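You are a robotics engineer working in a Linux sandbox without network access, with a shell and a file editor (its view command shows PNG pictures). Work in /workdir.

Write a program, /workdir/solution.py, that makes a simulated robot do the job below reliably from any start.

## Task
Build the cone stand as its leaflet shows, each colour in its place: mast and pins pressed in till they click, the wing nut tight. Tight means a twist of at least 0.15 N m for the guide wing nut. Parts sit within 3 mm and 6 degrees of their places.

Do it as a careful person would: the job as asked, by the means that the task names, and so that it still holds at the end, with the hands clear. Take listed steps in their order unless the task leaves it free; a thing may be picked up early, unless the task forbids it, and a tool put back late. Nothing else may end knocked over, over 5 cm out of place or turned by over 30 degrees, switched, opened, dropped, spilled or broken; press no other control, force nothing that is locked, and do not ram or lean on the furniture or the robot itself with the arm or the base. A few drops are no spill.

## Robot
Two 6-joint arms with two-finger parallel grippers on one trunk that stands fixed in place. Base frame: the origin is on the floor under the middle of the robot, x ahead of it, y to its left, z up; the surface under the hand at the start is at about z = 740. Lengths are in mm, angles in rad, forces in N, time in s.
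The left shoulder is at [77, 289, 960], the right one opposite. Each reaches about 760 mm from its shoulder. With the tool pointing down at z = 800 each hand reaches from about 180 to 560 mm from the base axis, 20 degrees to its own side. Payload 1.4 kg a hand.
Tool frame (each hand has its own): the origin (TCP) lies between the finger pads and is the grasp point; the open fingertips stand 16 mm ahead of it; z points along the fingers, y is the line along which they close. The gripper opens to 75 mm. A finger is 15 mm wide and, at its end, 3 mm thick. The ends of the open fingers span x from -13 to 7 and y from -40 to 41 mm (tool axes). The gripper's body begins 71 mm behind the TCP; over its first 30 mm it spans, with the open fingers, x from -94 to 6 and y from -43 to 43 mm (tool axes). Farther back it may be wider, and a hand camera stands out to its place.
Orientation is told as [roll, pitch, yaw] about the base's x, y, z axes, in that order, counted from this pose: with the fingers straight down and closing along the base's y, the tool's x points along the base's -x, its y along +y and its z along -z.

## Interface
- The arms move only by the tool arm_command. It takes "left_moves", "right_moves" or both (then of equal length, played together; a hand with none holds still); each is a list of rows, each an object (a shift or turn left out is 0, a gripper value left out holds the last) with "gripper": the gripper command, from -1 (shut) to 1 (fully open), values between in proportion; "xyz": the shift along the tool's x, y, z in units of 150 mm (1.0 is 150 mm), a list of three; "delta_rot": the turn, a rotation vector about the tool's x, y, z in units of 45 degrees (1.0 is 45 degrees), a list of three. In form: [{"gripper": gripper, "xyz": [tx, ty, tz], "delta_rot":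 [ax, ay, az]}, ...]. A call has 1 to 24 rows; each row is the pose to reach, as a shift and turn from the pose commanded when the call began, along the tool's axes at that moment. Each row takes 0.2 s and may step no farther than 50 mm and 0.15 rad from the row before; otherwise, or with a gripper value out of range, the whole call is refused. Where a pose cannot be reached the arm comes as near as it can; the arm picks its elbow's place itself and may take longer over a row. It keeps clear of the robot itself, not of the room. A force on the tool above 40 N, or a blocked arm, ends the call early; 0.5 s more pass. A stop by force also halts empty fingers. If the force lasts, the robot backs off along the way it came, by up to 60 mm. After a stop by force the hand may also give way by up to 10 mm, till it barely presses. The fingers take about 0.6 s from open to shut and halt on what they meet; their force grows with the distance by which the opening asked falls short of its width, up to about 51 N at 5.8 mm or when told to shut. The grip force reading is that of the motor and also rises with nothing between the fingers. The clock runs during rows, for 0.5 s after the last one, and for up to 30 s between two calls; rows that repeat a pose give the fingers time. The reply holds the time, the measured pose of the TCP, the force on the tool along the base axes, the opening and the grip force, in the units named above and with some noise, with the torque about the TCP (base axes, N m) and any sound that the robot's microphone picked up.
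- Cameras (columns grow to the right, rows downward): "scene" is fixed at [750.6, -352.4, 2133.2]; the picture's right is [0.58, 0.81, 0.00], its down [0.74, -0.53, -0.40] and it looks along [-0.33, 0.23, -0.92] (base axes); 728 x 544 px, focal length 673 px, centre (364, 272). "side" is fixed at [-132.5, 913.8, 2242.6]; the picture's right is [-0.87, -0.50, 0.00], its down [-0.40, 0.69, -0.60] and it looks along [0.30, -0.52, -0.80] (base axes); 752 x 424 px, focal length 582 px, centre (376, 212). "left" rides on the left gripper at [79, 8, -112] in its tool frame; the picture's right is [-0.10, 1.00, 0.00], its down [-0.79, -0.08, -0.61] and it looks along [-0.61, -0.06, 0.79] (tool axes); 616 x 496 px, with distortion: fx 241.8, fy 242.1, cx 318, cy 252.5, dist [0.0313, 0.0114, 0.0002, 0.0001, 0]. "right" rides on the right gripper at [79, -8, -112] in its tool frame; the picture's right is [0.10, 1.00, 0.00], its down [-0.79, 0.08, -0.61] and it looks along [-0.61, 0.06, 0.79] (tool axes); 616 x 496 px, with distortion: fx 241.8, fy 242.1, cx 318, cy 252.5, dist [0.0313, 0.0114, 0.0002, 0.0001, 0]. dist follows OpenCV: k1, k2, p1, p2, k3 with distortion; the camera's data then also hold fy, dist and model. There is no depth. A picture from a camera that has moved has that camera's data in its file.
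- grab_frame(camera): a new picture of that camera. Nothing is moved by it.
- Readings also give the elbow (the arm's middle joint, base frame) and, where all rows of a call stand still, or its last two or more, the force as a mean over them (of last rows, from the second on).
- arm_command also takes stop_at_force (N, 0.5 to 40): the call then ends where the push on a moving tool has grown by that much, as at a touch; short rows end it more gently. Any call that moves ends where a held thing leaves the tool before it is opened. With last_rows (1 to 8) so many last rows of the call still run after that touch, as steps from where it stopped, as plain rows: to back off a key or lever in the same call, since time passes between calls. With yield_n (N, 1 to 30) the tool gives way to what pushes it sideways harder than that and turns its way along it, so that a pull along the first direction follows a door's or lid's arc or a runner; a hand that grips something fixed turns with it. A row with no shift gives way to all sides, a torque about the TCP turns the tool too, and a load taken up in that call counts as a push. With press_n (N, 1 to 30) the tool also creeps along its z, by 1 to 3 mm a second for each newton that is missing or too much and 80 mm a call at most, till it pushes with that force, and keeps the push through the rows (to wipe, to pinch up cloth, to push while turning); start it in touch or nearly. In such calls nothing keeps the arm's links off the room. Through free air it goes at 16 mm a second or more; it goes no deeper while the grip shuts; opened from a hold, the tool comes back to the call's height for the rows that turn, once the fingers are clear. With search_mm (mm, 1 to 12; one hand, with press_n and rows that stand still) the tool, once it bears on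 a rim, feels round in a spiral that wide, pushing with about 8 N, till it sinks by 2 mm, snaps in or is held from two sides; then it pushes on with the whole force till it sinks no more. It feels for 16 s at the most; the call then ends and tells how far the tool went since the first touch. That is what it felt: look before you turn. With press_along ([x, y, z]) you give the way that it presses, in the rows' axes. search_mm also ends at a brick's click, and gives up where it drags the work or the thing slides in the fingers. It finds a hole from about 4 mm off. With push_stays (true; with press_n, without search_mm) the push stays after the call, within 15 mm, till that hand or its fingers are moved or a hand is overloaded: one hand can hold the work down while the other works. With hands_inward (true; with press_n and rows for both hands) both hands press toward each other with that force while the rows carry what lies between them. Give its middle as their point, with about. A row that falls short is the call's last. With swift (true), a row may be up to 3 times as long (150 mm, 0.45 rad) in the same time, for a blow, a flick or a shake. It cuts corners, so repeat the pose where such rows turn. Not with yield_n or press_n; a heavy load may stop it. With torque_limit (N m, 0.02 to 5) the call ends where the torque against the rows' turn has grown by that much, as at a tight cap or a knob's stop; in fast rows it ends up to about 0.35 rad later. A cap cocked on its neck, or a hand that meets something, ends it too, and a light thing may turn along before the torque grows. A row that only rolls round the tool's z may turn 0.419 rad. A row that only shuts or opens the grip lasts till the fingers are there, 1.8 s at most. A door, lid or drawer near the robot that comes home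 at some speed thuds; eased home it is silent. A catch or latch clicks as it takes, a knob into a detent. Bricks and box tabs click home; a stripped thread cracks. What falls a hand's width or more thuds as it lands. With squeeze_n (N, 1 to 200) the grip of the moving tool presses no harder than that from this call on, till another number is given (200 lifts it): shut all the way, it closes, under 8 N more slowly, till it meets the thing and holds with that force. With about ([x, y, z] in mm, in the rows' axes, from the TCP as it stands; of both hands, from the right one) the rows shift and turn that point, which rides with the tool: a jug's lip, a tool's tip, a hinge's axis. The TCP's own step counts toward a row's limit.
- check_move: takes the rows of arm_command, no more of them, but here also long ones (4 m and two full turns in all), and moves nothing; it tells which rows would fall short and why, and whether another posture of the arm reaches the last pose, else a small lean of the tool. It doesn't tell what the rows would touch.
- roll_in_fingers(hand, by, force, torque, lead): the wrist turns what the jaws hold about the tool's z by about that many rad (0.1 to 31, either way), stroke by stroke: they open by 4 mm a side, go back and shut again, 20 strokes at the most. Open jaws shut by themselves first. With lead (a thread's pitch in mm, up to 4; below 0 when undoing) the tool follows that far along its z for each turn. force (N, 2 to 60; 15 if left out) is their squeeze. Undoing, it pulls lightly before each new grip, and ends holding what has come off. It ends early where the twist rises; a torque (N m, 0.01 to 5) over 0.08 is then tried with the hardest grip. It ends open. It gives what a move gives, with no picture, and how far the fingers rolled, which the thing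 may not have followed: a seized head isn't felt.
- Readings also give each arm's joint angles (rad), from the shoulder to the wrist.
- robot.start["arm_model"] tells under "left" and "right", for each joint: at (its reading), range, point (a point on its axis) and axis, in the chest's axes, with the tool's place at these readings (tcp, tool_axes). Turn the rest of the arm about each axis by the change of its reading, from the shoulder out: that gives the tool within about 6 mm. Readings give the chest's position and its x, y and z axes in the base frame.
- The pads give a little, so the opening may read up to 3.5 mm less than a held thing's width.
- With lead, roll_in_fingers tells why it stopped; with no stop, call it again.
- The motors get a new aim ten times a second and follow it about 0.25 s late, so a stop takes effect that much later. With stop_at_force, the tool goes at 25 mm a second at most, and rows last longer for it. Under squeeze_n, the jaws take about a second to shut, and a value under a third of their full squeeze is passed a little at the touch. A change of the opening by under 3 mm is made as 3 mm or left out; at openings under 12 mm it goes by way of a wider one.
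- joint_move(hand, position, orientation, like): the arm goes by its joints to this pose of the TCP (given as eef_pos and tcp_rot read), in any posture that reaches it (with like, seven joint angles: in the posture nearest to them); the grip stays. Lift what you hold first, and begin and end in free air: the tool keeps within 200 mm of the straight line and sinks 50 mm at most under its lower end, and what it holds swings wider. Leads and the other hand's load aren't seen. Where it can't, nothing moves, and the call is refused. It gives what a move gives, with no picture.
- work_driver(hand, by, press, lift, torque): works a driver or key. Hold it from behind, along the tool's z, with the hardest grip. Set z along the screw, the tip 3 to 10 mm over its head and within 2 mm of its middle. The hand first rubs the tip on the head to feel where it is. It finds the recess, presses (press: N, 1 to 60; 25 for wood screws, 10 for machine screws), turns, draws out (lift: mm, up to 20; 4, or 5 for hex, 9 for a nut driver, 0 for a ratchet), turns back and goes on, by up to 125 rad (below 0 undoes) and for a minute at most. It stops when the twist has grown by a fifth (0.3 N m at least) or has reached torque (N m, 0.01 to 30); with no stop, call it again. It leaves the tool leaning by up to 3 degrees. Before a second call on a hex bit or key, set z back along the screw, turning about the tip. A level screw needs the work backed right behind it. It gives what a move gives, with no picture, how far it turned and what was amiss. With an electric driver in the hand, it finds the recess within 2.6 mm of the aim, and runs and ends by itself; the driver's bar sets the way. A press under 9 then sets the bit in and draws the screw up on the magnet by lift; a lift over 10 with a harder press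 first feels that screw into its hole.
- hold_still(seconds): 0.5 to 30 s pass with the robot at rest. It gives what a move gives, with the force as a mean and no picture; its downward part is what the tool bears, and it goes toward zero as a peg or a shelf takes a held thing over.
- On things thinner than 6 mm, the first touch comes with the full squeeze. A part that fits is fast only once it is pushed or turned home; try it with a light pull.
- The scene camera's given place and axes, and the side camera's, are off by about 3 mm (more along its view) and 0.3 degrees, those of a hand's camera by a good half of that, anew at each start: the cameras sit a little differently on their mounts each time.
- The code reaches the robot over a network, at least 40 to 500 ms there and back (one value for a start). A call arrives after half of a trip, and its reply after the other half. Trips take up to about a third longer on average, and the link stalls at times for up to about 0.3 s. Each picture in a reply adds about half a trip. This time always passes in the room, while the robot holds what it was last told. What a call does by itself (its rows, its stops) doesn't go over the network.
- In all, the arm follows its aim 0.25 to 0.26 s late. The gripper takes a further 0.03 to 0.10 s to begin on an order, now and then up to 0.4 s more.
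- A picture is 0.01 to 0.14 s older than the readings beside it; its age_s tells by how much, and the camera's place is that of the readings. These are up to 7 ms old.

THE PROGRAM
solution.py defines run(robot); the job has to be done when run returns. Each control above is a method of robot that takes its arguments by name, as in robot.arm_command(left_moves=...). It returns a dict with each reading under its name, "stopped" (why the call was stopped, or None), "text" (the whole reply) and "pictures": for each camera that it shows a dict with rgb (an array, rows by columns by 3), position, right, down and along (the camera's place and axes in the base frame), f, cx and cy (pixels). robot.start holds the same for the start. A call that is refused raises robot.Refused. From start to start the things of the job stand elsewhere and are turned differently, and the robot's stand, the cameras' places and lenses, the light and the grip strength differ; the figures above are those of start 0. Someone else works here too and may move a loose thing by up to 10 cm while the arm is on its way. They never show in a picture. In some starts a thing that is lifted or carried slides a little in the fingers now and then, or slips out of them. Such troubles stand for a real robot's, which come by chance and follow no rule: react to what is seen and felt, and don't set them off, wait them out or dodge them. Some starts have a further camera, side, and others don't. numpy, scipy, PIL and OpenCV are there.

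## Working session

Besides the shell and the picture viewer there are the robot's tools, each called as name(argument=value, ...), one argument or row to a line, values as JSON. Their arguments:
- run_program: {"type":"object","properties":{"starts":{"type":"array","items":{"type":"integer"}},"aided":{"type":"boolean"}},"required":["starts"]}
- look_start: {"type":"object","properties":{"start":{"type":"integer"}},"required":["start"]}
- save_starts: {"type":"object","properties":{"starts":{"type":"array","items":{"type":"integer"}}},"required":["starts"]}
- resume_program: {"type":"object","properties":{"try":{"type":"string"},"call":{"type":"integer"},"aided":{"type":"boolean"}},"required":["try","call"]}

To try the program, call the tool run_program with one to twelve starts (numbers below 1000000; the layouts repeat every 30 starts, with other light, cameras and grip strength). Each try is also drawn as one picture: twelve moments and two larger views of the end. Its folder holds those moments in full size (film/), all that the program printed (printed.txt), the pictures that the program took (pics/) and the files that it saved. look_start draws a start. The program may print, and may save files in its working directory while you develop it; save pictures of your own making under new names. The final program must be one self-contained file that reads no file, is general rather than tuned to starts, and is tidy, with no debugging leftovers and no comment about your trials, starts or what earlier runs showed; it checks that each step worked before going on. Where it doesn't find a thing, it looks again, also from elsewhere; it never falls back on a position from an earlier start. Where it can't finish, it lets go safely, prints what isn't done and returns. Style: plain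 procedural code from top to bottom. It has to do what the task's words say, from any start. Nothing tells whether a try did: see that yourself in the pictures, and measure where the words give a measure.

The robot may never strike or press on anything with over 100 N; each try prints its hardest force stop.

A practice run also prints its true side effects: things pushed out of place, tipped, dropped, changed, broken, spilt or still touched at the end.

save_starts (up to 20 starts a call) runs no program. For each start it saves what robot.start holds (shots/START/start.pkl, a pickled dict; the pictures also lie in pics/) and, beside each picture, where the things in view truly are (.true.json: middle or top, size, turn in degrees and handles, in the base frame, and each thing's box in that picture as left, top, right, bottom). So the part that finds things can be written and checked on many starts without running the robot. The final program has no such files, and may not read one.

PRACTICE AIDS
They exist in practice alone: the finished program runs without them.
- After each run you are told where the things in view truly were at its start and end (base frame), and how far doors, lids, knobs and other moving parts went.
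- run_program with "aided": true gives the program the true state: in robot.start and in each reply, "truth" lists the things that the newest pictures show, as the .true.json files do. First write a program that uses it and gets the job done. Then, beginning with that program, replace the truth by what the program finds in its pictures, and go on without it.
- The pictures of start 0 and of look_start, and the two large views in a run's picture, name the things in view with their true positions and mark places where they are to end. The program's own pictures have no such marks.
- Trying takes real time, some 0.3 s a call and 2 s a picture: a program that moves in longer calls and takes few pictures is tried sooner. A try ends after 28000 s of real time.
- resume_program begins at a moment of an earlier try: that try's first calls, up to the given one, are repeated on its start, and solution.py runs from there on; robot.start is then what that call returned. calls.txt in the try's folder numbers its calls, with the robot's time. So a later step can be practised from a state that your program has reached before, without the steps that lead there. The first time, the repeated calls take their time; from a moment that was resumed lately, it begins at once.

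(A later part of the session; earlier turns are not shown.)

```bash
cd /workdir; cat src/e_survey.py
```

```text
# ---------------------------------------------------------------- finding everything

FAN = np.arange(-12, 13, 3) * DEG
ENOUGH = {'table': -1, 'leaflet': -1, 'rack': 0.25, 'nut': 0.35, 'dish': 0.6, 'white': 0.55, 'base': 0.65}
LOOSE = ('guide', 'mast') + ('holder',) * 3 + ('dish',) * 3 + CONE_COLOURS + ('collar',)


def middle_of(thing):
    return apply(pose(thing), thing.model.middle[None])[0]


def level_axes(thing):
    """The base's axes at the thing's middle, counted in the thing's frame."""
    return inverse(pose(thing)) @ shift(*middle_of(thing))


def find(thing, pictures, centre, radius, well=0.4, **options):
    """Searches for the thing and, if it is seen well enough, takes its pose into the filter."""
    thing.local = None
    guesses = search(thing, pictures, np.array(centre, float), radius, **options)
    guesses = [guess for guess in guesses if guess[0] > max(ENOUGH.get(thing.kind, 0.5), guesses[0][0] - 0.1)]

    def quality(guess):
        put_seen(thing, *guess[1:], pictures[-1].camera)
        return fit(pictures[-1:], [thing], trial=True).get(thing, (0.5, 0))[0]

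    rated = [(guess, quality(guess)) for guess in guesses]
    rated = [(guess[0] + 0.5 * fits, guess) for guess, fits in rated if fits > well or thing.model.deck]
    thing.local, thing.misses = None, 0
    if rated:
        put_seen(thing, *max(rated, key=lambda entry: entry[0])[1][1:], pictures[-1].camera)
        fit(pictures[-1:], [thing])
    return bool(rated)


def rack_place():
    """The rack, on which the mast and the guide are laid out, stands between the base and the robot."""
    return middle_of(*known('rack')) if known('rack') else pose(world.base)[:3, 3] - (160, 0, 0)


def find_missing(pictures):
    """Searches the pictures for everything whose place is not known."""
    middle = pose(world.base)[:3, 3]
    for thing in world.things:
        if thing.local is None and thing.kind in ('board', 'rack'):
            find(thing, pictures, middle + (-60, -290, 0) if thing.kind == 'board' else rack_place(), 100, yaws=FAN)
            if thing.local is not None and thing.kind == 'board':
                stock_board(thing)
        elif thing.local is None and thing.kind == 'mast':
            thing.last_seen = rack_place()
            find(thing, pictures, thing.last_seen, 110)
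        elif thing.local is None and thing.kind in LOOSE:
            find(thing, pictures, middle + (60, -20, 0), (330, 480), rests=thing.model.rests[:1])


def put_on_perch(thing):
    """Takes the thing to be on the peg, or in the seat, where it was left."""
    put(thing, thing.perch.local, doubt((1.2, 1.2, 0.5), 0.7), thing.perch.parent)
    attach(thing, None)


def stock_board(board):
    """Pins, pads and washer have their places on the board."""
    for kind, x, spread, z in (('pin', 135, 68, 22), ('pad', -30, 72, 17), ('washer', -110, 0, 17)):
        for y in {-spread, 0, spread}:
            thing = add_thing(kind)
            thing.perch = Record(parent=board, local=shift(x, y, z))
            put_on_perch(thing)


def first_look():
    """Finds what a picture from above shows."""
    world.base = add_thing('base')
    for _ in range(4):
        pictures = photograph('scene')
        if find(world.base, pictures, (500, 0), (170, 230), yaws=FAN):
            break
    else:
        raise Trouble('the base is not to be seen')
    middle = pose(world.base)[:3, 3]
    table = add_thing('table')
    find(table, pictures, middle + (165, -215, 0), 48, yaws=[0.0])
    add_thing('neighbours', np.eye(4), parent=table)
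    find(add_thing('leaflet'), pictures, middle + (250, 0, 0), (70, 90), yaws=FAN)
    for kind in ('board', 'rack', 'nut') + LOOSE:
        add_thing(kind)
    find_missing(pictures)


def relocate(thing):
    """Moves a large thing, with what stands on it, to where a picture from above shows it clearly better."""
    scene, now = photograph('scene'), pose(thing)
    yaws = np.arctan2(now[Y, X], now[X, X]) + 2 * FAN if thing.model.deck else None
    guesses = search(thing, scene, middle_of(thing), 110, thing.model.rests[:1], yaws)
    thing.misses *= not thing.model.deck
    log('RELOCATE', thing.kind, guesses and guesses[0][0], match(scene, thing.model, now[None]))
    if guesses and guesses[0][0] > max(match(scene, thing.model, now[None])[0] + 0.1, 0 if thing.model.deck else 0.55):
        put_seen(thing, *guesses[0][1:], scene[0].camera)
        fit(scene, [thing])
        for other in known():
            if other.perch and other.perch.parent is thing:
                put_on_perch(other)


def review(pictures):
    """Fits the pictures, and counts how often in a row a thing has not shown where it should. Returns what was seen."""
    verdicts = fit(pictures)
    for thing, (quality, amount) in verdicts.items():
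        if amount < 15 or thing.kind == 'finger' or thing.parent is not None:
            continue
        thing.misses = (thing.misses + (quality < 0.4)) * (quality < 0.55)
        if quality < 0.55:
            loosen(thing, doubt((1, 1, 0), (0, 0, 50 / thing.model.radius)), level_axes(thing))
        if thing.misses > 1 if thing.model.deck else thing.kind in CONE_COLOURS and not thing.built and quality < 0.3:
            relocate(thing)
    return {thing for thing, (quality, amount) in verdicts.items() if quality > 0.45 and amount > 8}


def look_from_near(point, distance, unlike=(), steep=1.0):
    """Like look_at, with the nearer hand or else with the other one."""
    for hand in sorted(SIDE, key=lambda hand: -SIDE[hand] * point[Y]):
        make_way(world.arms[hand])
        picture = look_at(world.arms[hand], point, distance, unlike, steep)
        if picture:
            return picture
    return None


def good_distance(thing):
    return np.clip(95 + 2 * thing.model.radius, 135, 270)


def look_closely(thing, unlike=()):
    """Fits the thing's pose to a close picture from aslant. Returns that picture, and whether the thing shows well in it."""
    picture = look_from_near(middle_of(thing), good_distance(thing), unlike, steep=0.8)
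    if not picture:
        return None, False
    fit([picture], [other for other in known() if other is not thing])
    home_in(thing, [picture], doubt(1.2, min(8, 200 / thing.model.radius)), shift(*thing.model.middle))
    quality, amount = fit([picture], [thing]).get(thing, (0, 0))
    return picture, quality > 0.6 and amount > 50 if thing.kind == 'nut' else quality > 0.5 and amount > 35


def examine(thing, point, radius):
    """Searches for a small thing from close above. A second picture, from the side, confirms it and tells how it leans."""
    thing.local = None
    picture = look_from_near(point, max(good_distance(thing) + 15, 2.2 * radius), steep=0.85 if thing.model.middle[Z] > 20 else 1)
    if picture:
        review([picture])
    for well in (0.4, 0.62):
        if not (picture and find(thing, [picture], point, radius, well, seeds=10)):
            break
        loosen(thing, doubt(0.5, min(5, 120 / thing.model.radius)), shift(*thing.model.middle))
        point, radius = middle_of(thing), 30
        picture, there = look_closely(thing, [picture.direction])
        if there:
            return True
    thing.local = None
    return False


def spots_on_stand(centre, reach):
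    """Random spots round the centre, within so far of what is built."""
    stand = np.vstack([apply(pose(thing), thing.model.skin) for thing in known() if thing.built or thing is world.base])
    spots = centre + world.random.uniform(-80, 80, (150000, 3))
    return spots[(spots[:, Z] > floor_under(spots)) & np.isfinite(cKDTree(stand).query(spots, distance_upper_bound=reach)[0])]


def find_aslant(thing, pictures, spots):
    """Tries the thing, tilted any way, at those of the spots that have its colour in all the pictures."""
    shape, hints = thing.model, 0
    for twin in known(thing.kind):
        spots = spots[np.linalg.norm(spots - middle_of(twin), axis=1) > 1.5 * shape.radius]
    for picture in pictures:
        alike = likeness(picture, next(iter(shape.paint)), blur_for(picture, spots[0], shape.radius / 3))
        hints = hints + read_at(alike, project(picture, apply(inverse(picture.pose), spots)))
        mark_taken(picture, ())
    spots = np.repeat(spots[np.argsort(-hints)[:int(12 * shape.radius)]], 60, 0)
    yaws, tilts, rolls = world.random.uniform(0, (360, 100, 360), (len(spots), 3)).T * DEG
    tried = shift(*spots.T) @ turn(Z, yaws) @ turn(X, tilts) @ turn(Z, rolls) @ shift(*-shape.middle)
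    guesses = []
    for T in tried[np.argsort(-match(pictures, shape, tried, 3))[:6]]:
        put(thing, T, doubt(1, 3))
        guesses.append((home_in(thing, pictures, doubt(3, 12), shift(*shape.middle)), thing.local))
    score, T = max(guesses, key=lambda guess: guess[0])
    put(thing, T, doubt(1, 3))
    log('ASLANT %.2f' % score, show(T))
    return score > 0.3 and fit(pictures[-1:], [thing]).get(thing, (0, 0))[0] > 0.5


def examine_stand(thing, centre):
    """Searches, from two sides, for a thing that lies on the stand or leans against it. A third picture confirms it."""
    thing.local, pictures = None, []
    spots = spots_on_stand(centre, thing.model.radius)
    for steep in (0.9, 0.6) if len(spots) > 500 else ():
        pictures += filter(None, [look_from_near(spots.mean(0), 190, [picture.direction for picture in pictures], steep)])
        review(pictures[-1:])
    thing.caught = (len(pictures) == 2 and find_aslant(thing, pictures, spots)
                    and look_closely(thing, [picture.direction for picture in pictures])[1])
    thing.local = thing.local if thing.caught else None
    return thing.caught


def hunt(thing, everywhere):
    """Finds a lost thing: on its perch, at the likeliest spots in a picture from above, on the stand, or else by going over the table."""
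    log('HUNT', thing.kind)
    if thing.local is not None:
        thing.last_seen = middle_of(thing)
    thing.misses = 0
    if thing.perch:
        put_on_perch(thing)
        picture, there = look_closely(thing)
        if there and look_closely(thing, [picture.direction])[1]:
            return True
    thing.local = None
    for arm in world.arms.values():
        fold(arm, PARKED[0])
    scene = photograph('scene')
    review(scene)
    middle = pose(world.base)[:3, 3]
    centre, radius = (middle + (0, -260, 0), (330, 260)) if thing.last_seen is None else (thing.last_seen, 160)
    area = (middle + (60, -20, 0), (330, 480)) if everywhere and thing.kind != 'nut' else (centre, radius)
    if thing.kind in LOOSE and find(thing, scene, *area, seeds=12) and look_closely(thing)[1]:
        return True
    thing.local, spots = None, []
    for _, T, _ in search(thing, scene, *area, rests=thing.model.rests[:2], seeds=25):
        spot = apply(T, thing.model.middle[None])[0]
        if len(spots) < 3 and all(np.linalg.norm(spot - other) > 60 for other in spots):
            spots.append(spot)
    sweep = apply(pose(*known('table')), np.array([(x, -y, 0) for x in range(70, 521, 150) for y in range(62, 813, 150)]))
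    sweep = np.vstack([(*centre[:2], TABLE), sweep[np.argsort(np.linalg.norm(sweep - centre, axis=1))]])
    sweep = sweep[on_table(sweep)]
    heights = np.arange(TABLE + 70, centre[Z] + 50, 140) if thing.model.radius < 50 else ()
    found = (any(examine(thing, spot, 35) for spot in spots) or examine(thing, sweep[0], 90)
             or any(examine_stand(thing, np.r_[centre[:2], z]) for z in heights)
             or everywhere and any(examine(thing, spot, 90) for spot in sweep[1:]))
    thing.perch = None if found else thing.perch
    return found


def match_ends(mast, pictures):
    """The mast's sides tell neither where it ends nor which way it points, so its ends are matched.
    Returns whether they show clearly where they were thought to be."""
    changes = np.vstack([way @ shift(z=np.arange(-160, 161)) for way in (UPRIGHT, shift(z=MAST_LENGTH) @ UPSIDE_DOWN)])
    for picture in pictures:
        mark_taken(picture, ())
    ends = np.max([colour_match(picture, MODELS['wood end'], pose(mast) @ changes) for picture in pictures], 0)
    tips = np.max([edge_match(picture, MODELS['mast tip'], pose(mast) @ changes) for picture in pictures], 0)
    ends = ends + ends[::-1]
    best = np.argmax(ends + tips)
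    reverse = len(changes) - 1 - best
    log('ENDS', best % 321 - 160, best // 321, ends[best], tips[best], tips[::-1][best])
    if ends[best] < 1.2:
        return False
    way_is_clear = tips[best] > tips[reverse] + 0.1
    attach(mast, None, changes[best if way_is_clear else min(best, reverse)])
    loosen(mast, doubt((0, 0, 1), 0))
    return way_is_clear and abs(changes[best, Z, 3]) < 5


def check_mast(mast):
    """Looks at both ends of the mast from close by, if need be from several sides.
    If they never show, the guide's bar may have been taken for the mast, so both are looked for anew."""
    directions = []
    for count in range(4):
        pictures = []
        for end in apply(pose(mast), np.outer((-8, MAST_LENGTH + 8), (0, 0, 1))):
            picture = look_from_near(end, 160, directions[-4:] if count > 1 else ())
            if picture:
                review([picture])
                pictures.append(picture)
        if pictures and match_ends(mast, pictures):
            return
        directions += [picture.direction for picture in pictures]
    if world.variety < 1:
        for thing in known('guide', 'mast'):
            thing.last_seen, thing.local, thing.misses = rack_place(), None, 2
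        raise Trouble('the mast does not show its ends')


def take_stock(kind):
    """Finds again whatever is no longer where it was. Returns the parts of this kind that are at hand."""
    review(photograph('scene'))
    for thing in world.things:
        if thing.misses > 1 and not thing.built and not thing.caught:
            hunt(thing, everywhere=False)
    parts = [thing for thing in world.things if thing.kind == kind and not thing.built]
    if all(part.local is None for part in parts) and not any(hunt(part, everywhere=True) for part in parts[:1]):
        raise Trouble(f'no {kind} is to be seen')
    if kind == 'mast' and not parts[0].perch:
        check_mast(parts[0])
    return [part for part in parts if part.caught] or [part for part in parts if part.local is not None]


def survey():
    """Folds the arms away, finds the things from above and lets each hand's camera learn its arm's errors."""
    for arm in world.arms.values():
        start = true_joints(arm, arm.q)
        folded = np.r_[start[0], PARKED[1:]]
        play(arm, np.vstack([between(arm, start, folded, 36, 0.11), between(arm, folded, PARKED, 36, 0.11)]))
    first_look()
    middle = pose(world.base)[:3, 3]
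    for hand, arm in world.arms.items():
        make_way(arm)
        directions = []
        for offset, distance in (((-20, 130, 0), 360), ((60, 240, 0), 280), ((-120, 100, 0), 260)):
            picture = look_at(arm, middle + np.array(offset) * (1, SIDE[hand], 1), distance, directions)
            if picture:
                directions.append(picture.direction)
                review([picture])
                find_missing([picture])
    for thing in world.things:
        if thing.local is None and thing.kind in LOOSE:
            thing.misses = 2
```

```bash
cd /workdir; cat src/d_motion.py
```

```text
# ---------------------------------------------------------------- room to move

def gaps_to(thing, centres, radii):
    """The gap between a thing and each ball."""
    shape = thing.model
    local = apply(inverse(pose(thing)), centres)
    gaps = np.linalg.norm(local - shape.middle, axis=-1) - shape.radius
    near = gaps - radii < 40
    gaps[near] = np.maximum.reduceat(local[near] @ shape.planes[:, :3].T - shape.planes[:, 3], shape.firsts, 1).min(1)
    return gaps - radii


def own_gaps(arm, joints, opening):
    """The room that is left before the robot, going by its readings, keeps the hand off its trunk or upper arm."""
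    frames, balls = links(arm.hand, readings_for(arm, joints), shift(*SHOULDER[arm.hand])), hand_balls(arm.hand, opening)
    hand = apply(frames[6], balls[:, :3])
    own = np.concatenate([apply(frames[0], COLUMN), apply(frames[1], LINK_BALLS[1][:, :3])], 1)
    to_trunk = gaps_to(*known('trunk'), hand, balls[:, 3] + np.where(balls[:, X] > 20, 1, 12)).min(1)
    to_arm = (np.linalg.norm(hand[:, ::-2, None] - own[:, None], axis=3).min(2) - balls[::-2, 3]).min(1) - 52
    return np.minimum(to_trunk, to_arm) - world.shyness


def hand_gaps(arm, tools, opening, skip=(), other=True, berth=5.0):
    """The room round the hand and arm at each of these reachable tool poses. All but the fingers get a berth."""
    balls, joints = hand_balls(arm.hand, opening), joints_at(arm, tools)
    balls[2 * len(FINGER_BALLS):, 3] += berth
    centres, radii = arm_balls(true_links(arm, joints))
    centres, radii = np.concatenate([apply(tools, balls[:, :3]), centres], 1), np.r_[balls[:, 3], radii + berth]
    return np.minimum(own_gaps(arm, joints, opening) + 8 - 2 * berth, ball_gaps(arm, centres, radii, skip, other))


def ball_gaps(arm, centres, radii, skip=(), other=True):
    gaps = np.full(len(centres), 40.0)
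    low, high = centres.min((0, 1)) - 100, centres.max((0, 1)) + 100
    for thing in known():
        middle = apply(pose(thing), thing.model.middle[None])[0]
        if thing not in skip and np.linalg.norm(np.clip(middle, low, high) - middle) < thing.model.radius:
            gaps = np.minimum(gaps, gaps_to(thing, centres, radii).min(1))
    if other:
        others, sizes = robot_balls(world.arms[OTHER[arm.hand]])
        for centre, size in zip(others, sizes):
            if (centre > low).all() and (centre < high).all():
                gaps = np.minimum(gaps, (np.linalg.norm(centres - centre, axis=2) - radii).min(1) - size - 8)
    return gaps


def path_gaps(arm, joints):
    """The room round the arm and what it holds at each of these true joint angles."""
    tools = true_links(arm, joints)[6] @ arm.tool.local
    load = arm.load
    gaps = hand_gaps(arm, tools, arm.opening, (load,))
    if load:
        gaps = np.minimum(gaps, ball_gaps(arm, apply(tools @ load.local, load.model.skin), 0.0, (load,)))
    return gaps


def reach_room(arm, tools):
    """The joints need room both as they read and as they stand. Where a stretched elbow makes the two differ much,
    the arm's errors no longer follow their model."""
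    read = readings_for(arm, joints_at(arm, tools))
    real = solve_joints(arm.hand, inverse(shift(*SHOULDER[arm.hand])) @ tools @ inverse(arm.tool.local))
    return np.fmin(np.minimum(joint_room(read), joint_room(real) + 0.025), 0.3 - (read - real)[..., 2])


def between(arm, a, b, step, turn_step):
    """Joint angles from a to b, so many that the tool and wrist step no farther than given."""
    tools = links(arm.hand, np.linspace(a, b, 13))[6]
    steps = pose_step(inverse(tools[:-1]) @ tools[1:])
    count = 12 * max(np.linalg.norm(steps[:, :3], axis=1).max() / step, np.linalg.norm(steps[:, 3:], axis=1).max() / turn_step)
    return np.linspace(a, b, int(max(count, abs(b - a).max() / turn_step)) + 2)[1:]


def route(arm, goal, margin=18.0):
    """Corners, as true joint angles, of a free way to the goal. Close to its ends less room will do."""
    start = true_joints(arm, arm.q)
    ends = np.array([start, goal])
    end_tools, end_gaps = links(arm.hand, ends)[6], path_gaps(arm, ends)

    def free(a, b):
        joints = between(arm, a, b, 14, 0.07)
        apart = inverse(end_tools)[:, None] @ links(arm.hand, joints)[6]
        distances = np.linalg.norm(apart[..., :3, 3], axis=-1) + 40 * np.linalg.norm(apart[..., :3, :3] - np.eye(3), axis=(2, 3))
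        return (path_gaps(arm, joints) > np.minimum(margin, (end_gaps[:, None] - 2 + 0.15 * distances).min(0))).all()

    def exits(end, tool):
        count = 50
        rises = world.random.uniform((-150, -60, 0), (40, 60, 220), (count, 3)) * np.linspace(0.25, 1.2, count)[:, None]
        rises[:4] = (0, 0, 40), (0, 0, 90), (-30, 0, 150), -80 * tool[:3, Z]
        pitches = world.random.uniform(0, 0.6, count) * (np.arange(count) >= 4)
        joints = np.vstack([np.r_[end[0], PARKED[1:]], solve_joints(arm.hand, shift(*rises.T) @ tool @ turn(Y, -pitches))])
        joints = joints[joint_room(joints) > 0.03]
        return joints[path_gaps(arm, joints) > margin / 2][:20]

    if free(start, goal):
        return [goal]
    nodes = np.vstack([ends, exits(start, end_tools[0]), exits(goal, end_tools[1])])
    lengths = np.linalg.norm(nodes[:, None] - nodes, axis=2) + 0.3
    lengths[0, 1] = lengths[1, 0] = np.inf
    cleared, failures = np.zeros(lengths.shape, bool), np.zeros(len(nodes))
    for _ in range(120):
        distances, previous = dijkstra(lengths + ~cleared * (failures[:, None] + failures), indices=1, return_predecessors=True)
        if np.isinf(distances[0]):
            break
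        way = [0]
        while way[-1] != 1:
            way.append(previous[way[-1]])
        for i, j in zip(way, way[1:]):
            if not (cleared[i, j] or free(nodes[i], nodes[j])):
                lengths[i, j] = lengths[j, i] = np.inf
                failures[[i, j]] += 0.3
                break
            cleared[i, j] = cleared[j, i] = True
        else:
            return list(nodes[way[1:]])
    return None


# ---------------------------------------------------------------- moving

FRICTION = np.array([[0.26, 0.1, 0.1, 0.3, 0.36, 0.28], [0, 0.065, 0.045, 0.15, 0, 0]]) * DEG  # idle, and per N m of load
STIFFNESS = np.array([80.0, 80, 80, 10, 10, 10])  # N m per rad
PARKED = np.array([-1.4, -0.5, 1.75, 1.0, np.pi / 2, 0.0])


def in_short_steps(arm, commands):
    """Steps that are too long for one row are halved."""
    chain = np.vstack([arm.q + arm.lead, commands])
    tools = links(arm.hand, chain)[6]
    steps = pose_step(inverse(tools[:-1]) @ tools[1:])
    long = (np.linalg.norm(steps[:, :3], axis=1) > 48) | (np.linalg.norm(steps[:, 3:], axis=1) > 0.145)
    if not long.any():
        return commands
    return in_short_steps(arm, np.insert(commands, np.flatnonzero(long), (chain[:-1] + chain[1:])[long] / 2, 0))


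def rows_for(arm, commands, opening=None):
    """The rows of a call for these joint angles."""
    steps = pose_step(inverse(links(arm.hand, arm.q + arm.lead)[6]) @ links(arm.hand, commands)[6])
    rows = [{'xyz': (step[:3] / 150).tolist(), 'delta_rot': (step[3:] / (np.pi / 4)).tolist()} for step in steps]
    if opening is not None:
        rows[0]['gripper'] = float(np.clip(opening / 37.5 - 1, -1, 1))
    return rows


def lose(thing, why):
    thing.last_seen, thing.misses = pose(thing)[:3, 3], 2
    thing.local, thing.parent, thing.model, thing.caught = None, None, MODELS[thing.kind], False
    for arm in world.arms.values():
        arm.load = None if arm.load is thing else arm.load
    raise Trouble(f'the {thing.kind} {why}')


def slipped(arm):
    world.slip = arm, arm.load
    lose(arm.load, 'has left the fingers')


def command(arm, commands, opening=None, **options):
    """One call. The lead is how far the command lies beyond the readings."""
    commands = in_short_steps(arm, commands)[:24]
    try:
        reply = note(world.robot.arm_command(**{arm.hand + '_moves': rows_for(arm, commands, opening)}, **options))
    except world.robot.Refused as refusal:
        raise Trouble(f'a move of the {arm.hand} arm was refused ({refusal})')
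    world.clicks += 'snap' in reply['text'] or 'click' in reply['text']
    world.shyness = 4.0 if "robot's body" in reply['text'] else world.shyness
    short = re.search(r'out of reach.*?row (\d+)', reply['text'])
    last = min(int(short.group(1)), len(commands)) - 1 if short else -1
    arm.lead = np.zeros(6) if reply['stopped'] else np.clip(commands[last], JOINT_LOW, JOINT_HIGH) - arm.q
    reply['stopped'] = reply['stopped'] or bool(short)
    arm.droop = arm.droop * (not reply['stopped'])
    if arm.load and arm.opening < 0.4 * arm.width:
        slipped(arm)
    return reply


def bearing(arm, q, force):
    """How far each soft joint must be commanded ahead for the gripped point to push straight down with that force."""
    lever = links(arm.hand, q)[6][:3, :3] @ arm.grip_point
    return jacobian(arm.hand, q).T @ np.r_[0, 0, -force, np.cross(lever, (0, 0, -force))] / 1000 / STIFFNESS


def set_droop(arm, droop):
    """Counts so much of the way from the readings to the command as droop, and the rest as lead."""
    arm.lead, arm.droop = arm.lead + arm.droop - droop, droop


def play(arm, joints, opening=None, touching=False, force=0.0, far=False, **options):
    """Leads the arm through true joint angles, a row each, making up for friction and play. Ends at a stop.
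    In free air, most of what the arm then falls short by is put down to its droop, but only a little of it close to the work."""
    for part in np.array_split(joints, 1 + (len(joints) - 1) // 20):
        before, slack, commands = true_joints(arm, arm.q), arm.slack, []
        frictions = FRICTION[0] + FRICTION[1] * abs(weight_torques(arm.hand, part))
        lead = arm.lead
        for wanted, reading, friction in zip(part, readings_for(arm, part), frictions):
            lead = np.clip(lead + 3 * (wanted - before), -friction, friction)
            slack = np.clip(slack + (wanted - before) / (0.1 * DEG), -1, 1)
            commands.append(reading + lead + arm.errors[2] * (slack - arm.slack) + bearing(arm, reading, force))
            before = wanted
        reply = command(arm, np.array(commands), opening, **options)
        if reply['stopped']:
            arm.lead *= touching
            break
        if far:
            arm.lead, arm.droop = 0.7 * lead + 0.3 * arm.lead, np.zeros(6)
        elif not touching:
            set_droop(arm, np.clip(arm.droop + 0.7 * (arm.lead - lead), -2 * friction, 2 * friction))
    return reply


def push(arm, force, drop=0.0):
    """Pushes straight down from where the tool is, or from so much lower."""
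    goal = arm.q + np.linalg.solve(jacobian(arm.hand, arm.q), (0, 0, -drop, 0, 0, 0)) + bearing(arm, arm.q, force)
    count = min(len(between(arm, arm.q + arm.lead, goal, 12, 0.05)), 20)
    return command(arm, np.vstack([np.linspace(arm.q + arm.lead, goal, count + 1)[1:], goal, goal]))


def travel(arm, goal, opening=None):
    """Goes through free air to true joint angles."""
    for _ in range(3):
        routes = (route(arm, goal, margin) for margin in (18, 12, 7, 7, 3, 3, 1) if np.isfinite(goal).all())
        corners = next(filter(None, routes), None)
        if corners is None:
            raise Trouble(f'no free way for the {arm.hand} arm')
        legs = [between(arm, a, b, 36, 0.11) for a, b in zip([true_joints(arm, arm.q)] + corners, corners)]
        if not play(arm, np.vstack([np.vstack([leg, leg[-1]]) for leg in legs]), opening, far=True)['stopped']:
            return
    raise Trouble(f'the {arm.hand} arm is held up')


def glide(arm, T, step=10.0, **options):
    """Moves the tool straight to T, or as far that way as the arm reaches."""
    here = pose(arm.tool)
    way = pose_step(inverse(here) @ T)
    count = int(max(np.linalg.norm(way[:3]) / step, np.linalg.norm(way[3:]) / (0.006 * step))) + 1
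    joints = joints_at(arm, blend(here, T, np.arange(1, count + 1) / count))
    joints = joints[np.cumprod(joint_room(readings_for(arm, joints)) > -0.04) > 0]
    if not len(joints):
        raise Trouble(f'the {arm.hand} arm cannot reach')
    return play(arm, np.vstack([joints, joints[-1]]), **options)


def settle(arm, T, point, slack, tries=4):
    """Glides to T again and again till a point of the tool is within the slack, given along the base's axes."""
    for count in range(tries):
        off = apply(pose(arm.tool), point[None])[0] - apply(T, point[None])[0]
        log('      off', off)
        if np.linalg.norm(off / slack) < 1 + 0.1 * count:
            return True
        if glide(arm, T, 5)['stopped']:
            break
    return False


def fold(arm, swing=-0.35):
    """Folds the arm up, swung outward at least so far."""
    if arm.q[0] > swing + 0.1 or abs(arm.q - PARKED)[1:].max() > 0.2:
        travel(arm, np.r_[swing, PARKED[1:]])


def make_way(arm):
    fold(world.arms[OTHER[arm.hand]])


# ---------------------------------------------------------------- looking

def sight_lines_free(eyes, points, arm):
    """For each eye, the share of the points that neither a thing nor this arm hides."""
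    starts, ends = np.repeat(eyes, len(points), 0), np.tile(points, (len(eyes), 1))
    hidden = np.any([hidden_by(thing, starts, ends, 0.5) for thing in known()], 0)
    rays = ends - starts
    for centre, radius in zip(*robot_balls(arm)):
        nearest = np.clip(np.sum(rays * (centre - starts), 1) / np.sum(rays * rays, 1), 0, 1)
        hidden |= np.linalg.norm(starts + nearest[:, None] * rays - centre, axis=1) < radius
    return 1 - hidden.reshape(len(eyes), -1).mean(1)


def view_poses(arm, point, distances, pitches):
    """Tool poses from which the hand's camera has the point in the clear part of its picture."""
    yaws, pitches, distances, rises = (a.ravel() for a in np.meshgrid(np.arange(0, 360, 15) * DEG, np.array(pitches) * DEG,
                                                                    distances, (0.25, 0.6)))
    seen = apply(world.cameras[arm.hand].local, unit(np.c_[0 * rises, -rises, 1 + 0 * rises]) * distances[:, None])
    tools = tool_pose(point, yaws, pitches) @ shift(*-seen.T)
    return tools[reach_room(arm, tools) > 0.08]


def look_at(arm, point, distance=200.0, unlike=(), steep=1.0):
    """Takes a picture of the place from a free spot, if it can from another direction than the given ones."""
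    tools = view_poses(arm, point, distance * np.array([1, 1.25, 1.6]), (-15, 0, 15, 30, 45, 60))
    if not len(tools):
        return None
    eyes = (tools @ world.cameras[arm.hand].local)[:, :3, 3]
    sights = unit(eyes - point)
    joints = joints_at(arm, tools)
    costs = (np.linalg.norm(eyes - point, axis=1) / distance + 1.5 * abs(steep - sights[:, Z]) + 0.15 * abs(joints - arm.q).max(1)
             - 2 * sight_lines_free(eyes, point + 12 * round_about(4) + (0, 0, 25 * (steep == 1)), world.arms[OTHER[arm.hand]]))
    for direction in unlike:
        costs += 3 * np.maximum(abs(sights @ direction) - 0.5, 0) ** 2 + 6 * np.maximum(sights @ direction - 0.85, 0)
    order = np.argsort(costs)[:200]
    for i in order[path_gaps(arm, joints[order]) > 25][:4]:
        if route(arm, joints[i]):
            travel(arm, joints[i])
            picture, = photograph(arm.hand)
            aim_roughly(picture)
            picture.direction = sights[i]
            return picture
    return None
```

```bash
cd /workdir; cat dev/badloads.py; cat dev/sub.py; cat dev/mk.py; cat dev/job.py | head -80; cat dev/par.sh
```

```text
import glob,re
for run in sorted(glob.glob('/workdir/runs/0[45]*_start*')):
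    if run.split('/')[-1][:3] not in('047','049','051'): continue
    L=open(run+'/log.txt').read().split('\n'); k=0; out=[]
    for i,l in enumerate(L):
        if 'PLAN' in l: k=0; touched=False
        if ' sink ' in l: touched=True
        if 'in hand' in l:
            k+=1
            m=re.search(r'home (\w+) (\S+)',L[i-2]+L[i-3]*('RELOC' in L[i-1]))
            if m and 'load' in L[i-3]+L[i-4] and float(m.group(2))<0.4:
                q=re.search(m.group(1)[:4]+r':(\S+)',L[i-1])
                out.append('%s %s#%d%s %s %s'%(l.split()[0],m.group(1),k,'t'*touched,m.group(2),q and q.group(1)))
    if out: print(run[-12:],'; '.join(out[:7]),len(out))
def sub(p,*pairs):
    p='/workdir/src/'+[f for f in __import__('os').listdir('/workdir/src') if f.startswith(p)][0] if len(p)==1 else p
    s=open(p).read()
    for a,b in zip(pairs[::2],pairs[1::2]):
        assert s.count(a)==1,(p,a,s.count(a)); s=s.replace(a,b)
    open(p,'w').write(s)
"""mk.py experiment.py [checkpoint.bin] -> solution.py"""
import sys,glob,base64,re
src=''.join(open(f).read() for f in sorted(glob.glob('/workdir/src/[a-z]_*.py')))
src=src.replace('\ndef run(robot)','\ndef real_run(robot)')
out=src+'\n\n'+open('/workdir/dev/draw.py').read()+open('/workdir/dev/w.py').read()+'\n'+open(sys.argv[1]).read()
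saved=None
if len(sys.argv)>2: saved=(int(re.search(r'ck_(\d+)',sys.argv[2]).group(1)),base64.b64encode(open(sys.argv[2],'rb').read()).decode())
out+=f'\nSAVED={saved!r}\n'+"def run(robot): dev_main(robot, body, SAVED) if robot.start['t']>1 or 'gather' not in globals() else dev_main(robot, gather)\n"
open('/workdir/solution.py','w').write(out); compile(out,'s','exec')
_do,_set_up,_survey=do,set_up,survey
def do(*s):
    DEV.k+=1
    if DEV.k<=len(world.done): return world.done[DEV.k-1]
    log('STEP',s[1]); r=_do(*s); world.done.append(r); checkpoint('done '+s[1]); return r
def set_up(robot):
    if not hasattr(world,'base'): _set_up(robot)
def survey():
    if not hasattr(world,'done'): _survey(); world.done=[]; checkpoint('survey')
def body(robot):
    DEV.k=0; DEV.cap=1500; real_run(robot)
#!/bin/bash
# par.sh script file... : two at a time
s=$1; shift; export OMP_NUM_THREADS=1; printf '%s\n' "$@" | xargs -P2 -n1 python3 $s 2>&1 | cut -c1-600
```

```bash
cd /workdir; cat src/c_vision.py | sed -n 1,400p
```

```text
# ---------------------------------------------------------------- the filter: arms, cameras and things

ARM_GUESS = np.array([[0, 0.3, 0.1, 0, 0, 0], [0, 0.05, 0, 0.4, 0.9, 0], [0.12, 0.04, 0.01, 0.02, 0.04, 0.03], [0] * 6]) * DEG
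ARM_DOUBT = np.array([[0.4, 0.5, 0.5, 2.5, 2, 2], [0.001, 0.02, 0.04, 0.1, 0.35, 0.1], [0.03] * 6, [0.05, 0.05, 0.06, 0.08, 0.08, 0.08]]) * DEG
PLAY = np.array([0.15, 0.06, 0.04, 0.03, 0.08, 0.04]) * DEG


def doubt(along, about):
    """Six standard deviations from mm and degrees."""
    return np.r_[np.broadcast_to(along, 3), np.broadcast_to(about, 3) * DEG]


def reserve(sigmas):
    count = len(world.cov)
    world.cov = np.pad(world.cov, (0, len(sigmas)))
    world.cov[count:, count:] = np.diag(np.square(sigmas))
    return slice(count, count + len(sigmas))


def add_frame(local, sigmas, parent=None, **fields):
    frame = Record(local=local, parent=parent, slot=reserve(sigmas), **fields)
    world.frames.append(frame)
    return frame


def add_thing(kind, local=None, sigmas=np.zeros(6), parent=None):
    """Something with a shape. It has no pose till it is found."""
    thing = add_frame(local, sigmas, parent, kind=kind, model=MODELS[kind], built=False, last_seen=None, perch=None, misses=0, caught=False)
    world.things.append(thing)
    return thing


def known(*kinds):
    return [thing for thing in world.things if thing.local is not None and (thing.kind in kinds or not kinds)]


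def put(thing, local, sigmas, parent=None):
    """Forgets what was known of the thing's pose and starts anew."""
    thing.local, thing.parent = local, parent
    world.cov[thing.slot], world.cov[:, thing.slot] = 0, 0
    loosen(thing, sigmas)


def loosen(thing, sigmas, about=np.eye(4)):
    """Adds doubt to the thing's pose, in the axes of a frame that sits at about in it."""
    spread = carry_over(inverse(about)) * sigmas
    world.cov[thing.slot, thing.slot] += spread @ spread.T


def error_terms(arm, q):
    """What each row of an arm's errors is multiplied by: offset, sag, play, the rest."""
    return np.stack([1 + 0 * q, weight_torques(arm.hand, q), -arm.slack + 0 * q, 1 + 0 * q], -2)


def true_joints(arm, q):
    return q + np.sum(error_terms(arm, q) * arm.errors, -2)


def readings_for(arm, joints):
    """What the joints read when they truly stand at these angles."""
    q = 2 * joints - true_joints(arm, joints)
    return q + joints - true_joints(arm, q)


def true_links(arm, joints):
    return links(arm.hand, joints, arm.shoulder.local)


def joints_at(arm, T):
    """The true joint angles that put the tool at T."""
    return solve_joints(arm.hand, inverse(arm.shoulder.local) @ T @ inverse(arm.tool.local))


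def pose(frame):
    if frame is None:
        return np.eye(4)
    if frame in world.arms.values():
        return true_links(frame, true_joints(frame, frame.q))[6]
    return pose(frame.parent) @ frame.local


def sway(frame):
    """How the frame moves, in its own axes, with each unknown of the filter."""
    if frame is None:
        return np.zeros((6, len(world.cov)))
    if frame in world.arms.values():
        local = inverse(frame.shoulder.local) @ pose(frame)
        out = carry_over(local) @ sway(frame.shoulder)
        J = np.kron(np.eye(2), local[:3, :3].T) @ jacobian(frame.hand, true_joints(frame, frame.q))
        out[:, frame.slot] = np.hstack([J * term for term in error_terms(frame, frame.q)])
        return out
    out = carry_over(frame.local) @ sway(frame.parent)
    out[:, frame.slot] += np.eye(6)
    return out


def correct(change):
    for arm in world.arms.values():
        arm.errors = arm.errors + change[arm.slot].reshape(4, 6)
    for frame in world.frames:
        if frame.local is not None:
            frame.local = frame.local @ step_pose(change[frame.slot])


def tie(thing, rows):
    """Makes the error of the thing's pose the one that these rows give."""
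    world.cov[thing.slot] = rows @ world.cov
    world.cov[:, thing.slot] = world.cov @ rows.T


def attach(thing, parent, alike=np.eye(4)):
    """From now on the thing moves with that parent. Its own axes may be turned by a turn that leaves it alike."""
    local = inverse(pose(parent)) @ pose(thing) @ alike
    tie(thing, carry_over(alike) @ sway(thing) - carry_over(local) @ sway(parent))
    thing.local, thing.parent = local, parent


def assume(thing, other, local, sigmas, about=np.eye(4)):
    """Takes in that the thing sits at local in the other frame, as far as these doubts go in the axes at about."""
    now = inverse(pose(other)) @ pose(thing)
    rows = carry_over(about) @ (sway(thing) - carry_over(now) @ sway(other))
    gain = world.cov @ rows.T @ np.linalg.inv(rows @ world.cov @ rows.T + np.diag(np.square(sigmas)))
    correct(gain @ pose_step(inverse(now @ about) @ local @ about))
    world.cov -= gain @ rows @ world.cov
    world.cov = (world.cov + world.cov.T) / 2


def put_seen(thing, T, sigmas, camera):
    """Like put, for a thing that this camera saw lying on the table: it shares the camera's error."""
    ray = T[:3, 3] - pose(camera)[:3, 3]
    level = np.diag([1.0, 1, 1, 0, 0, 1])
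    level[:3, Z] -= ray / ray[Z]
    to_base = np.kron(np.eye(2), T[:3, :3])
    thing.local, thing.parent = T, None
    tie(thing, to_base.T @ level @ to_base @ carry_over(inverse(pose(camera)) @ T) @ sway(camera))
    loosen(thing, sigmas)


def note_joints(arm, q):
    """Takes in a reading of the joints. What is known of the arm's lesser errors fades as it moves."""
    moved_by = q - arm.q
    arm.slack = np.clip(arm.slack + moved_by / PLAY, -1, 1)
    kept = np.exp(-np.linalg.norm(moved_by) / 0.6 - np.minimum(abs(moved_by) / (0.5 * DEG), 1) * 0.1)
    rest = slice(arm.slot.stop - 6, arm.slot.stop)
    arm.errors[3] *= kept
    world.cov[rest] *= kept[:, None]
    world.cov[:, rest] *= kept
    world.cov[rest, rest] += np.diag((1 - kept ** 2) * ARM_DOUBT[3] ** 2)
    arm.q, arm.lead = q, arm.lead - moved_by


def note(reply):
    """Takes in the readings of a reply."""
    for hand, arm in world.arms.items():
        T = shift(*np.subtract(reply[hand + '_eef_pos'], SHOULDER[hand]))
        T[:3, :3] = Rotation.from_euler('xyz', reply[hand + '_tcp_rot']).as_matrix() @ turn(Y, np.pi)[:3, :3]
        q = solve_joints(hand, T)
        note_joints(arm, np.delete(reply[hand + '_joint angles'], 2) if np.isnan(q).any() else q)
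        arm.opening, arm.squeeze = float(reply[hand + '_width']), float(reply[hand + '_finger_force'])
        arm.force = np.array(reply[hand + '_ft_force'], float)
        arm.moment = np.array(reply[hand + '_moment'], float)
        for side, tip in zip((1, -1), arm.fingers):
            tip.local = shift(y=side * arm.opening / 2) @ np.diag([1.0, side, 1, 1])
    return reply


def given_pose(data):
    u, _, v = np.linalg.svd(np.array([data['right'], data['down'], data['along']]).T)
    T = shift(*data['position'])
    T[:3, :3] = u @ v
    return T


def set_up(robot):
    world.__dict__.update(robot=robot, cov=np.zeros((0, 0)), frames=[], things=[], arms={}, cameras={},
                          random=np.random.default_rng(0), variety=0.0, shyness=0.0, clicks=0, slip=None)
    for hand in SIDE:
        arm = Record(hand=hand, q=np.delete(robot.start[hand + '_joint angles'], 2), slack=np.zeros(6),
                     lead=np.zeros(6), droop=np.zeros(6), errors=ARM_GUESS.copy(), slot=reserve(ARM_DOUBT.ravel()),
                     load=None, grip_point=np.zeros(3))
        arm.shoulder = add_frame(shift(*SHOULDER[hand]) @ turn(Y, -0.9 * DEG), doubt((10, 6, 3), (0.3, 0.5, 0.3)))
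        arm.tool = add_frame(shift(-1.1, 0, 2.1), doubt(0.7, (0.2, 0.3, 0.4)), arm)
        arm.fingers = [Record(model=MODELS['finger'], kind='finger') for _ in range(2)]
        world.arms[hand] = arm
    note(robot.start)
    for name, data in robot.start['pictures'].items():
        if name in SIDE:
            arm = world.arms[name]
            mount = inverse(links(name, arm.q, shift(*SHOULDER[name]))[6]) @ given_pose(data)
            world.cameras[name] = add_frame(inverse(arm.tool.local) @ mount, doubt((1.5, 1.5, 3), 0.2), arm.tool, gain=None, mount=mount)
            assume(arm.tool, None, links(name, arm.q, shift(*SHOULDER[name]))[6], doubt((5, 6, 5), 90))
        else:
            world.cameras[name] = add_frame(given_pose(data), doubt(3.0, 0.25), gain=None)
    add_thing('trunk', np.eye(4))


# ---------------------------------------------------------------- pictures

TABLE_RGB = np.array([92.0, 108.0, 133.0])
COLOURS = {  # mean and spread of log(red / green), log(blue / green) and log brightness
    'table': ((-0.15, 0.2, 4.68), (0.03, 0.04, 0.35)),
    'base': ((-0.065, -0.02, 4.8), (0.03, 0.04, 0.45)),
    'wood': ((0.16, -0.28, 4.7), (0.045, 0.08, 0.4)),
    'cream': ((-0.01, -0.08, 5.2), (0.03, 0.045, 0.35)),
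    'paper': ((-0.02, 0.02, 5.1), (0.03, 0.04, 0.4)),
    'red': ((1.0, 0.09, 4.33), (0.25, 0.12, 0.5)),
    'green': ((-0.6, -0.32, 4.5), (0.17, 0.1, 0.5)),
    'gold': ((0.25, -0.72, 4.45), (0.08, 0.2, 0.5)),
    'blue': ((-0.27, 0.53, 4.15), (0.1, 0.11, 0.5)),
    'white': ((-0.04, 0.03, 4.9), (0.03, 0.035, 0.45)),
    'black': ((-0.04, 0.08, 3.8), (0.06, 0.09, 0.3)),
    'brass': ((0.22, -0.7, 4.3), (0.08, 0.18, 0.7)),
}


def project(picture, points):
    """Pixels of points given in the camera's frame."""
    lens = picture.lens
    flat = points[..., :2] / np.maximum(points[..., 2:], 1)
    square = np.minimum(np.sum(flat * flat, -1, keepdims=True), 4)
    return flat * (1 + lens.k[0] * square + lens.k[1] * square ** 2) * lens.f + lens.centre


def read_at(image, pixels):
    columns = np.clip(pixels[..., 0] + 0.5, 0, image.shape[1] - 1).astype(int)
    return image[np.clip(pixels[..., 1] + 0.5, 0, image.shape[0] - 1).astype(int), columns]


def in_sight(picture, points, pixels):
    """Inside the picture and not behind the robot."""
    return (points[..., Z] > 25) & (points[..., Z] < read_at(picture.depth, pixels))


def hidden_by(thing, eyes, points, shrink):
    """Which lines of sight pass through the thing. The cameras come so close to the trunk that it gets a margin."""
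    T, shrink = inverse(pose(thing)), -12 if thing.kind == 'trunk' else shrink
    eyes, rays = apply(T, eyes + 0 * points), (points - eyes) @ T[:3, :3].T
    shape = thing.model
    nearest = np.clip(np.sum(rays * (shape.middle - eyes), 1) / np.sum(rays * rays, 1), 0, 1)
    close = np.linalg.norm(eyes + rays * nearest[:, None] - shape.middle, axis=1) < shape.radius
    toward = rays[close] @ shape.planes[:, :3].T
    meets = (shape.planes[:, 3] - shrink - eyes[close] @ shape.planes[:, :3].T) / np.where(abs(toward) < 1e-9, 1e-9, toward)
    enters = np.maximum.reduceat(np.where(toward < 0, meets, 0), shape.firsts, 1)
    leaves = np.minimum.reduceat(np.where(toward > -1e-9, meets, 1), shape.firsts, 1)
    close[close] = (np.maximum(enters, 0) < np.minimum(leaves, 1)).any(1)
    return close


def robot_balls(arm):
    frames = true_links(arm, true_joints(arm, arm.q))
    balls = hand_balls(arm.hand, arm.opening)
    centres, radii = arm_balls(frames)
    return np.vstack([apply(pose(arm.tool), balls[:, :3]), centres]), np.r_[balls[:, 3], radii]


def robot_depth(picture):
    """For each pixel, the depth from which on the robot hides things. The border counts as hidden."""
    depth = np.full(picture.rgb.shape[:2], np.inf, np.float32)
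    centres, radii = (np.concatenate(part) for part in zip(*map(robot_balls, world.arms.values())))
    centres = apply(inverse(picture.pose), centres)
    for i in np.argsort(-centres[:, Z]):
        x, y, z = centres[i]
        if z > radii[i] + 12 and np.hypot(x, y) < 1.7 * z + radii[i]:
            size = (radii[i] + 1.0) * picture.lens.f[0] * np.linalg.norm(centres[i]) / z ** 2 + 1
            cv2.circle(depth, [int(v) for v in project(picture, centres[i]).round()], int(size + 0.5), z - radii[i], -1)
    depth[:4], depth[-4:], depth[:, :4], depth[:, -4:] = 0, 0, 0, 0
    return depth


def tints(rgb):
    logs = np.log(rgb + 8)
    return np.stack([logs[..., 0] - logs[..., 1], logs[..., 2] - logs[..., 1], logs.mean(-1)], -1)


def balance(picture):
    """Gains that give the table top, the commonest colour on the table's plane, its usual look."""
    camera = picture.camera
    tables = known('table')
    x, y = np.meshgrid(np.linspace(-1, 1, 36), np.linspace(-1, 1, 36))
    grid = np.c_[x.ravel(), y.ravel(), 0 * x.ravel()]
    spots = apply(pose(tables[0]), grid * (400, 410, 0) + (415, -425, 0)) if tables else grid * (320, 380, 0) + (540, -30, TABLE)
    seen = apply(inverse(picture.pose), spots)
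    pixels = project(picture, seen)
    free = in_sight(picture, seen, pixels)
    for thing in known():
        free[free] = ~hidden_by(thing, picture.pose[:3, 3], spots[free] + (0, 0, 1), -6 * (thing.kind != 'table'))
    if free.sum() < 30:
        return camera.gain if camera.gain is not None else np.ones(3)
    colours = read_at(cv2.blur(picture.rgb, (3, 3)), pixels[free])
    scaled = tints(colours) / (0.035, 0.045, 0.35)
    alike = max(cKDTree(scaled).query_ball_point(scaled[::3], 1), key=len)
    camera.gain = TABLE_RGB / np.maximum(np.median(colours[alike], 0), 5)
    return camera.gain


def develop(name, data):
    lens = Record(f=np.array([data['f'], data.get('fy', data['f'])]), centre=np.array([data['cx'], data['cy']]),
                  k=data.get('dist', (0, 0)))
    camera = world.cameras[name]
    if name in SIDE:
        q = solve_joints(name, inverse(shift(*SHOULDER[name])) @ given_pose(data) @ inverse(camera.mount))
        if abs(q - world.arms[name].q).max() > 0.8 * DEG:
            note_joints(world.arms[name], q)
    picture = Record(name=name, camera=camera, lens=lens, pose=pose(camera), rgb=data['rgb'].astype(np.float32), maps={})
    picture.depth = robot_depth(picture)
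    picture.rgb *= balance(picture).astype(np.float32)
    picture.tints = tints(cv2.GaussianBlur(picture.rgb, (0, 0), 0.6))
    return picture


def photograph(*names):
    return [develop(name, world.robot.grab_frame(camera=name)['pictures'][name]) for name in names]


def oddness(picture):
    """Bare metal has no colour of its own: it is what stands out from the floor round it."""
    half = int(np.clip(30 * picture.lens.f[0] / (picture.pose[Z, 3] - TABLE), 5, 45))
    floor = tints(cv2.medianBlur(np.clip(picture.rgb, 0, 255).astype(np.uint8), 2 * half + 1).astype(np.float32))
    change = (picture.tints - floor) / np.float32((0.07, 0.09, 0.25))
    contrast = np.sum(np.square(change), -1)
    shaded = np.maximum(likeness(picture, 'wood'), 0.8 * likeness(picture, 'table')) * np.clip(2 - change[..., 2], 0.4, 1)
    coloured = np.max([likeness(picture, 'red'), likeness(picture, 'green'), 0.8 * shaded], 0)
    return contrast ** 2 / (1 + contrast ** 2) * (1 - coloured)


def likeness(picture, colour, blur=0):
    """For each pixel, from 0 to 1, how well it has that colour."""
    if (colour, blur) not in picture.maps:
        if blur:
            alike = cv2.GaussianBlur(likeness(picture, colour), (0, 0), blur)
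        elif colour.startswith('not '):
            alike = 1 - likeness(picture, colour[4:])
        elif colour == 'chrome':
            alike = likeness(picture, 'steel')
        elif colour == 'steel':
            alike = oddness(picture)
        else:
            mean, spread = np.array(COLOURS[colour], np.float32)
            alike = 1 / (1 + (np.sum(np.square((picture.tints - mean) / spread), -1) / 6) ** 3)
        picture.maps[colour, blur] = alike
    return picture.maps[colour, blur]


def grain(picture, blur=0):
    """Edges as vectors of twice their angle, of length 1 on a clear edge."""
    if blur not in picture.maps:
        if blur:
            picture.maps[blur] = cv2.GaussianBlur(grain(picture), (0, 0), blur) * np.float32(np.hypot(1, 0.9 * blur))
        else:
            gx, gy = (cv2.Scharr(picture.rgb, -1, dx, 1 - dx) / 32 for dx in (1, 0))
            peak = cv2.dilate(np.sum(gx * gx + gy * gy, -1), np.ones((3, 3))) + 60
            picture.maps[blur] = np.dstack([np.sum(gx * gx - gy * gy, -1), np.sum(2 * gx * gy, -1)]) / peak[..., None]
    return picture.maps[blur]


def outline(shape, eye, stride=1):
    """Edge samples (point, step) for one or many places of the eye, and which of them face it."""
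    edges = shape.edges[::stride]
    sight = unit(eye[..., None, :] - edges[:, :3])
    samples = [np.broadcast_to(edges[:, :6] * (1, 1, 1, stride, stride, stride), eye.shape[:-1] + (len(edges), 6))]
    facing = [np.maximum(np.sum(sight * edges[:, 6:9], -1), np.sum(sight * edges[:, 9:], -1)) > 0.12]
    for z0, r0, z1, r1 in shape.cones:
        count = int(np.clip((z1 - z0) / 1.5 / stride, 2, 40))
        u = (np.arange(count) + 0.5) / count
        cosine = (r0 + (r1 - r0) * (eye[..., Z] - z0) / (z1 - z0)) / np.maximum(np.hypot(eye[..., X], eye[..., Y]), 1e-6)
        for side in (1, -1):
            angle = np.arctan2(eye[..., Y], eye[..., X]) + side * np.arccos(np.clip(cosine, -1, 1))
            out = np.stack([np.cos(angle), np.sin(angle), 0 * angle], -1)[..., None, :]
            foot, rise = r0 * out + (0, 0, z0), (r1 - r0) * out + (0, 0, z1 - z0)
            samples.append(np.concatenate([foot + u[:, None] * rise, rise / count + 0 * u[:, None]], -1))
            facing.append(np.repeat((abs(cosine) < 0.98)[..., None], count, -1))
    return np.concatenate(samples, -2), np.concatenate(facing, -1)


def in_lots(function, poses):
    """Keeps the arrays small."""
    return np.concatenate([function(lot) for lot in np.array_split(poses, 1 + len(poses) // 300)])


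def colour_match(picture, shape, poses, blur=0, most=60):
    """For each pose, from -1 to 1, whether the shape's faces have their colours. Chrome that mirrors the floor looks like it."""
    views = inverse(picture.pose) @ poses
    eyes = inverse(views)[:, None, :3, 3]
    total, weight = 0, 1e-6
    for colour, spots in shape.paint.items():
        spots = spots[::1 + len(spots) // most]
        sight = unit(eyes - spots[:, :3])
        facing = np.sum(sight * spots[:, 3:], -1)
        rising = np.sum((2 * facing[..., None] * spots[:, 3:] - sight) * poses[:, None, Z, :3], -1)
        facing = np.clip(facing, 0, 0.6) * (np.clip(0.5 + 3 * rising, -0.3, 1) if colour == 'chrome' else 1)
        points = apply(views, spots[:, :3])
        pixels = project(picture, points)
        counts = facing * in_sight(picture, points, pixels) * ~read_at(picture.taken, pixels)
        total = total + np.sum(counts * (2 * read_at(likeness(picture, colour, blur), pixels) - 1), 1)
        weight = weight + abs(facing).sum(1)
    return total / weight
```

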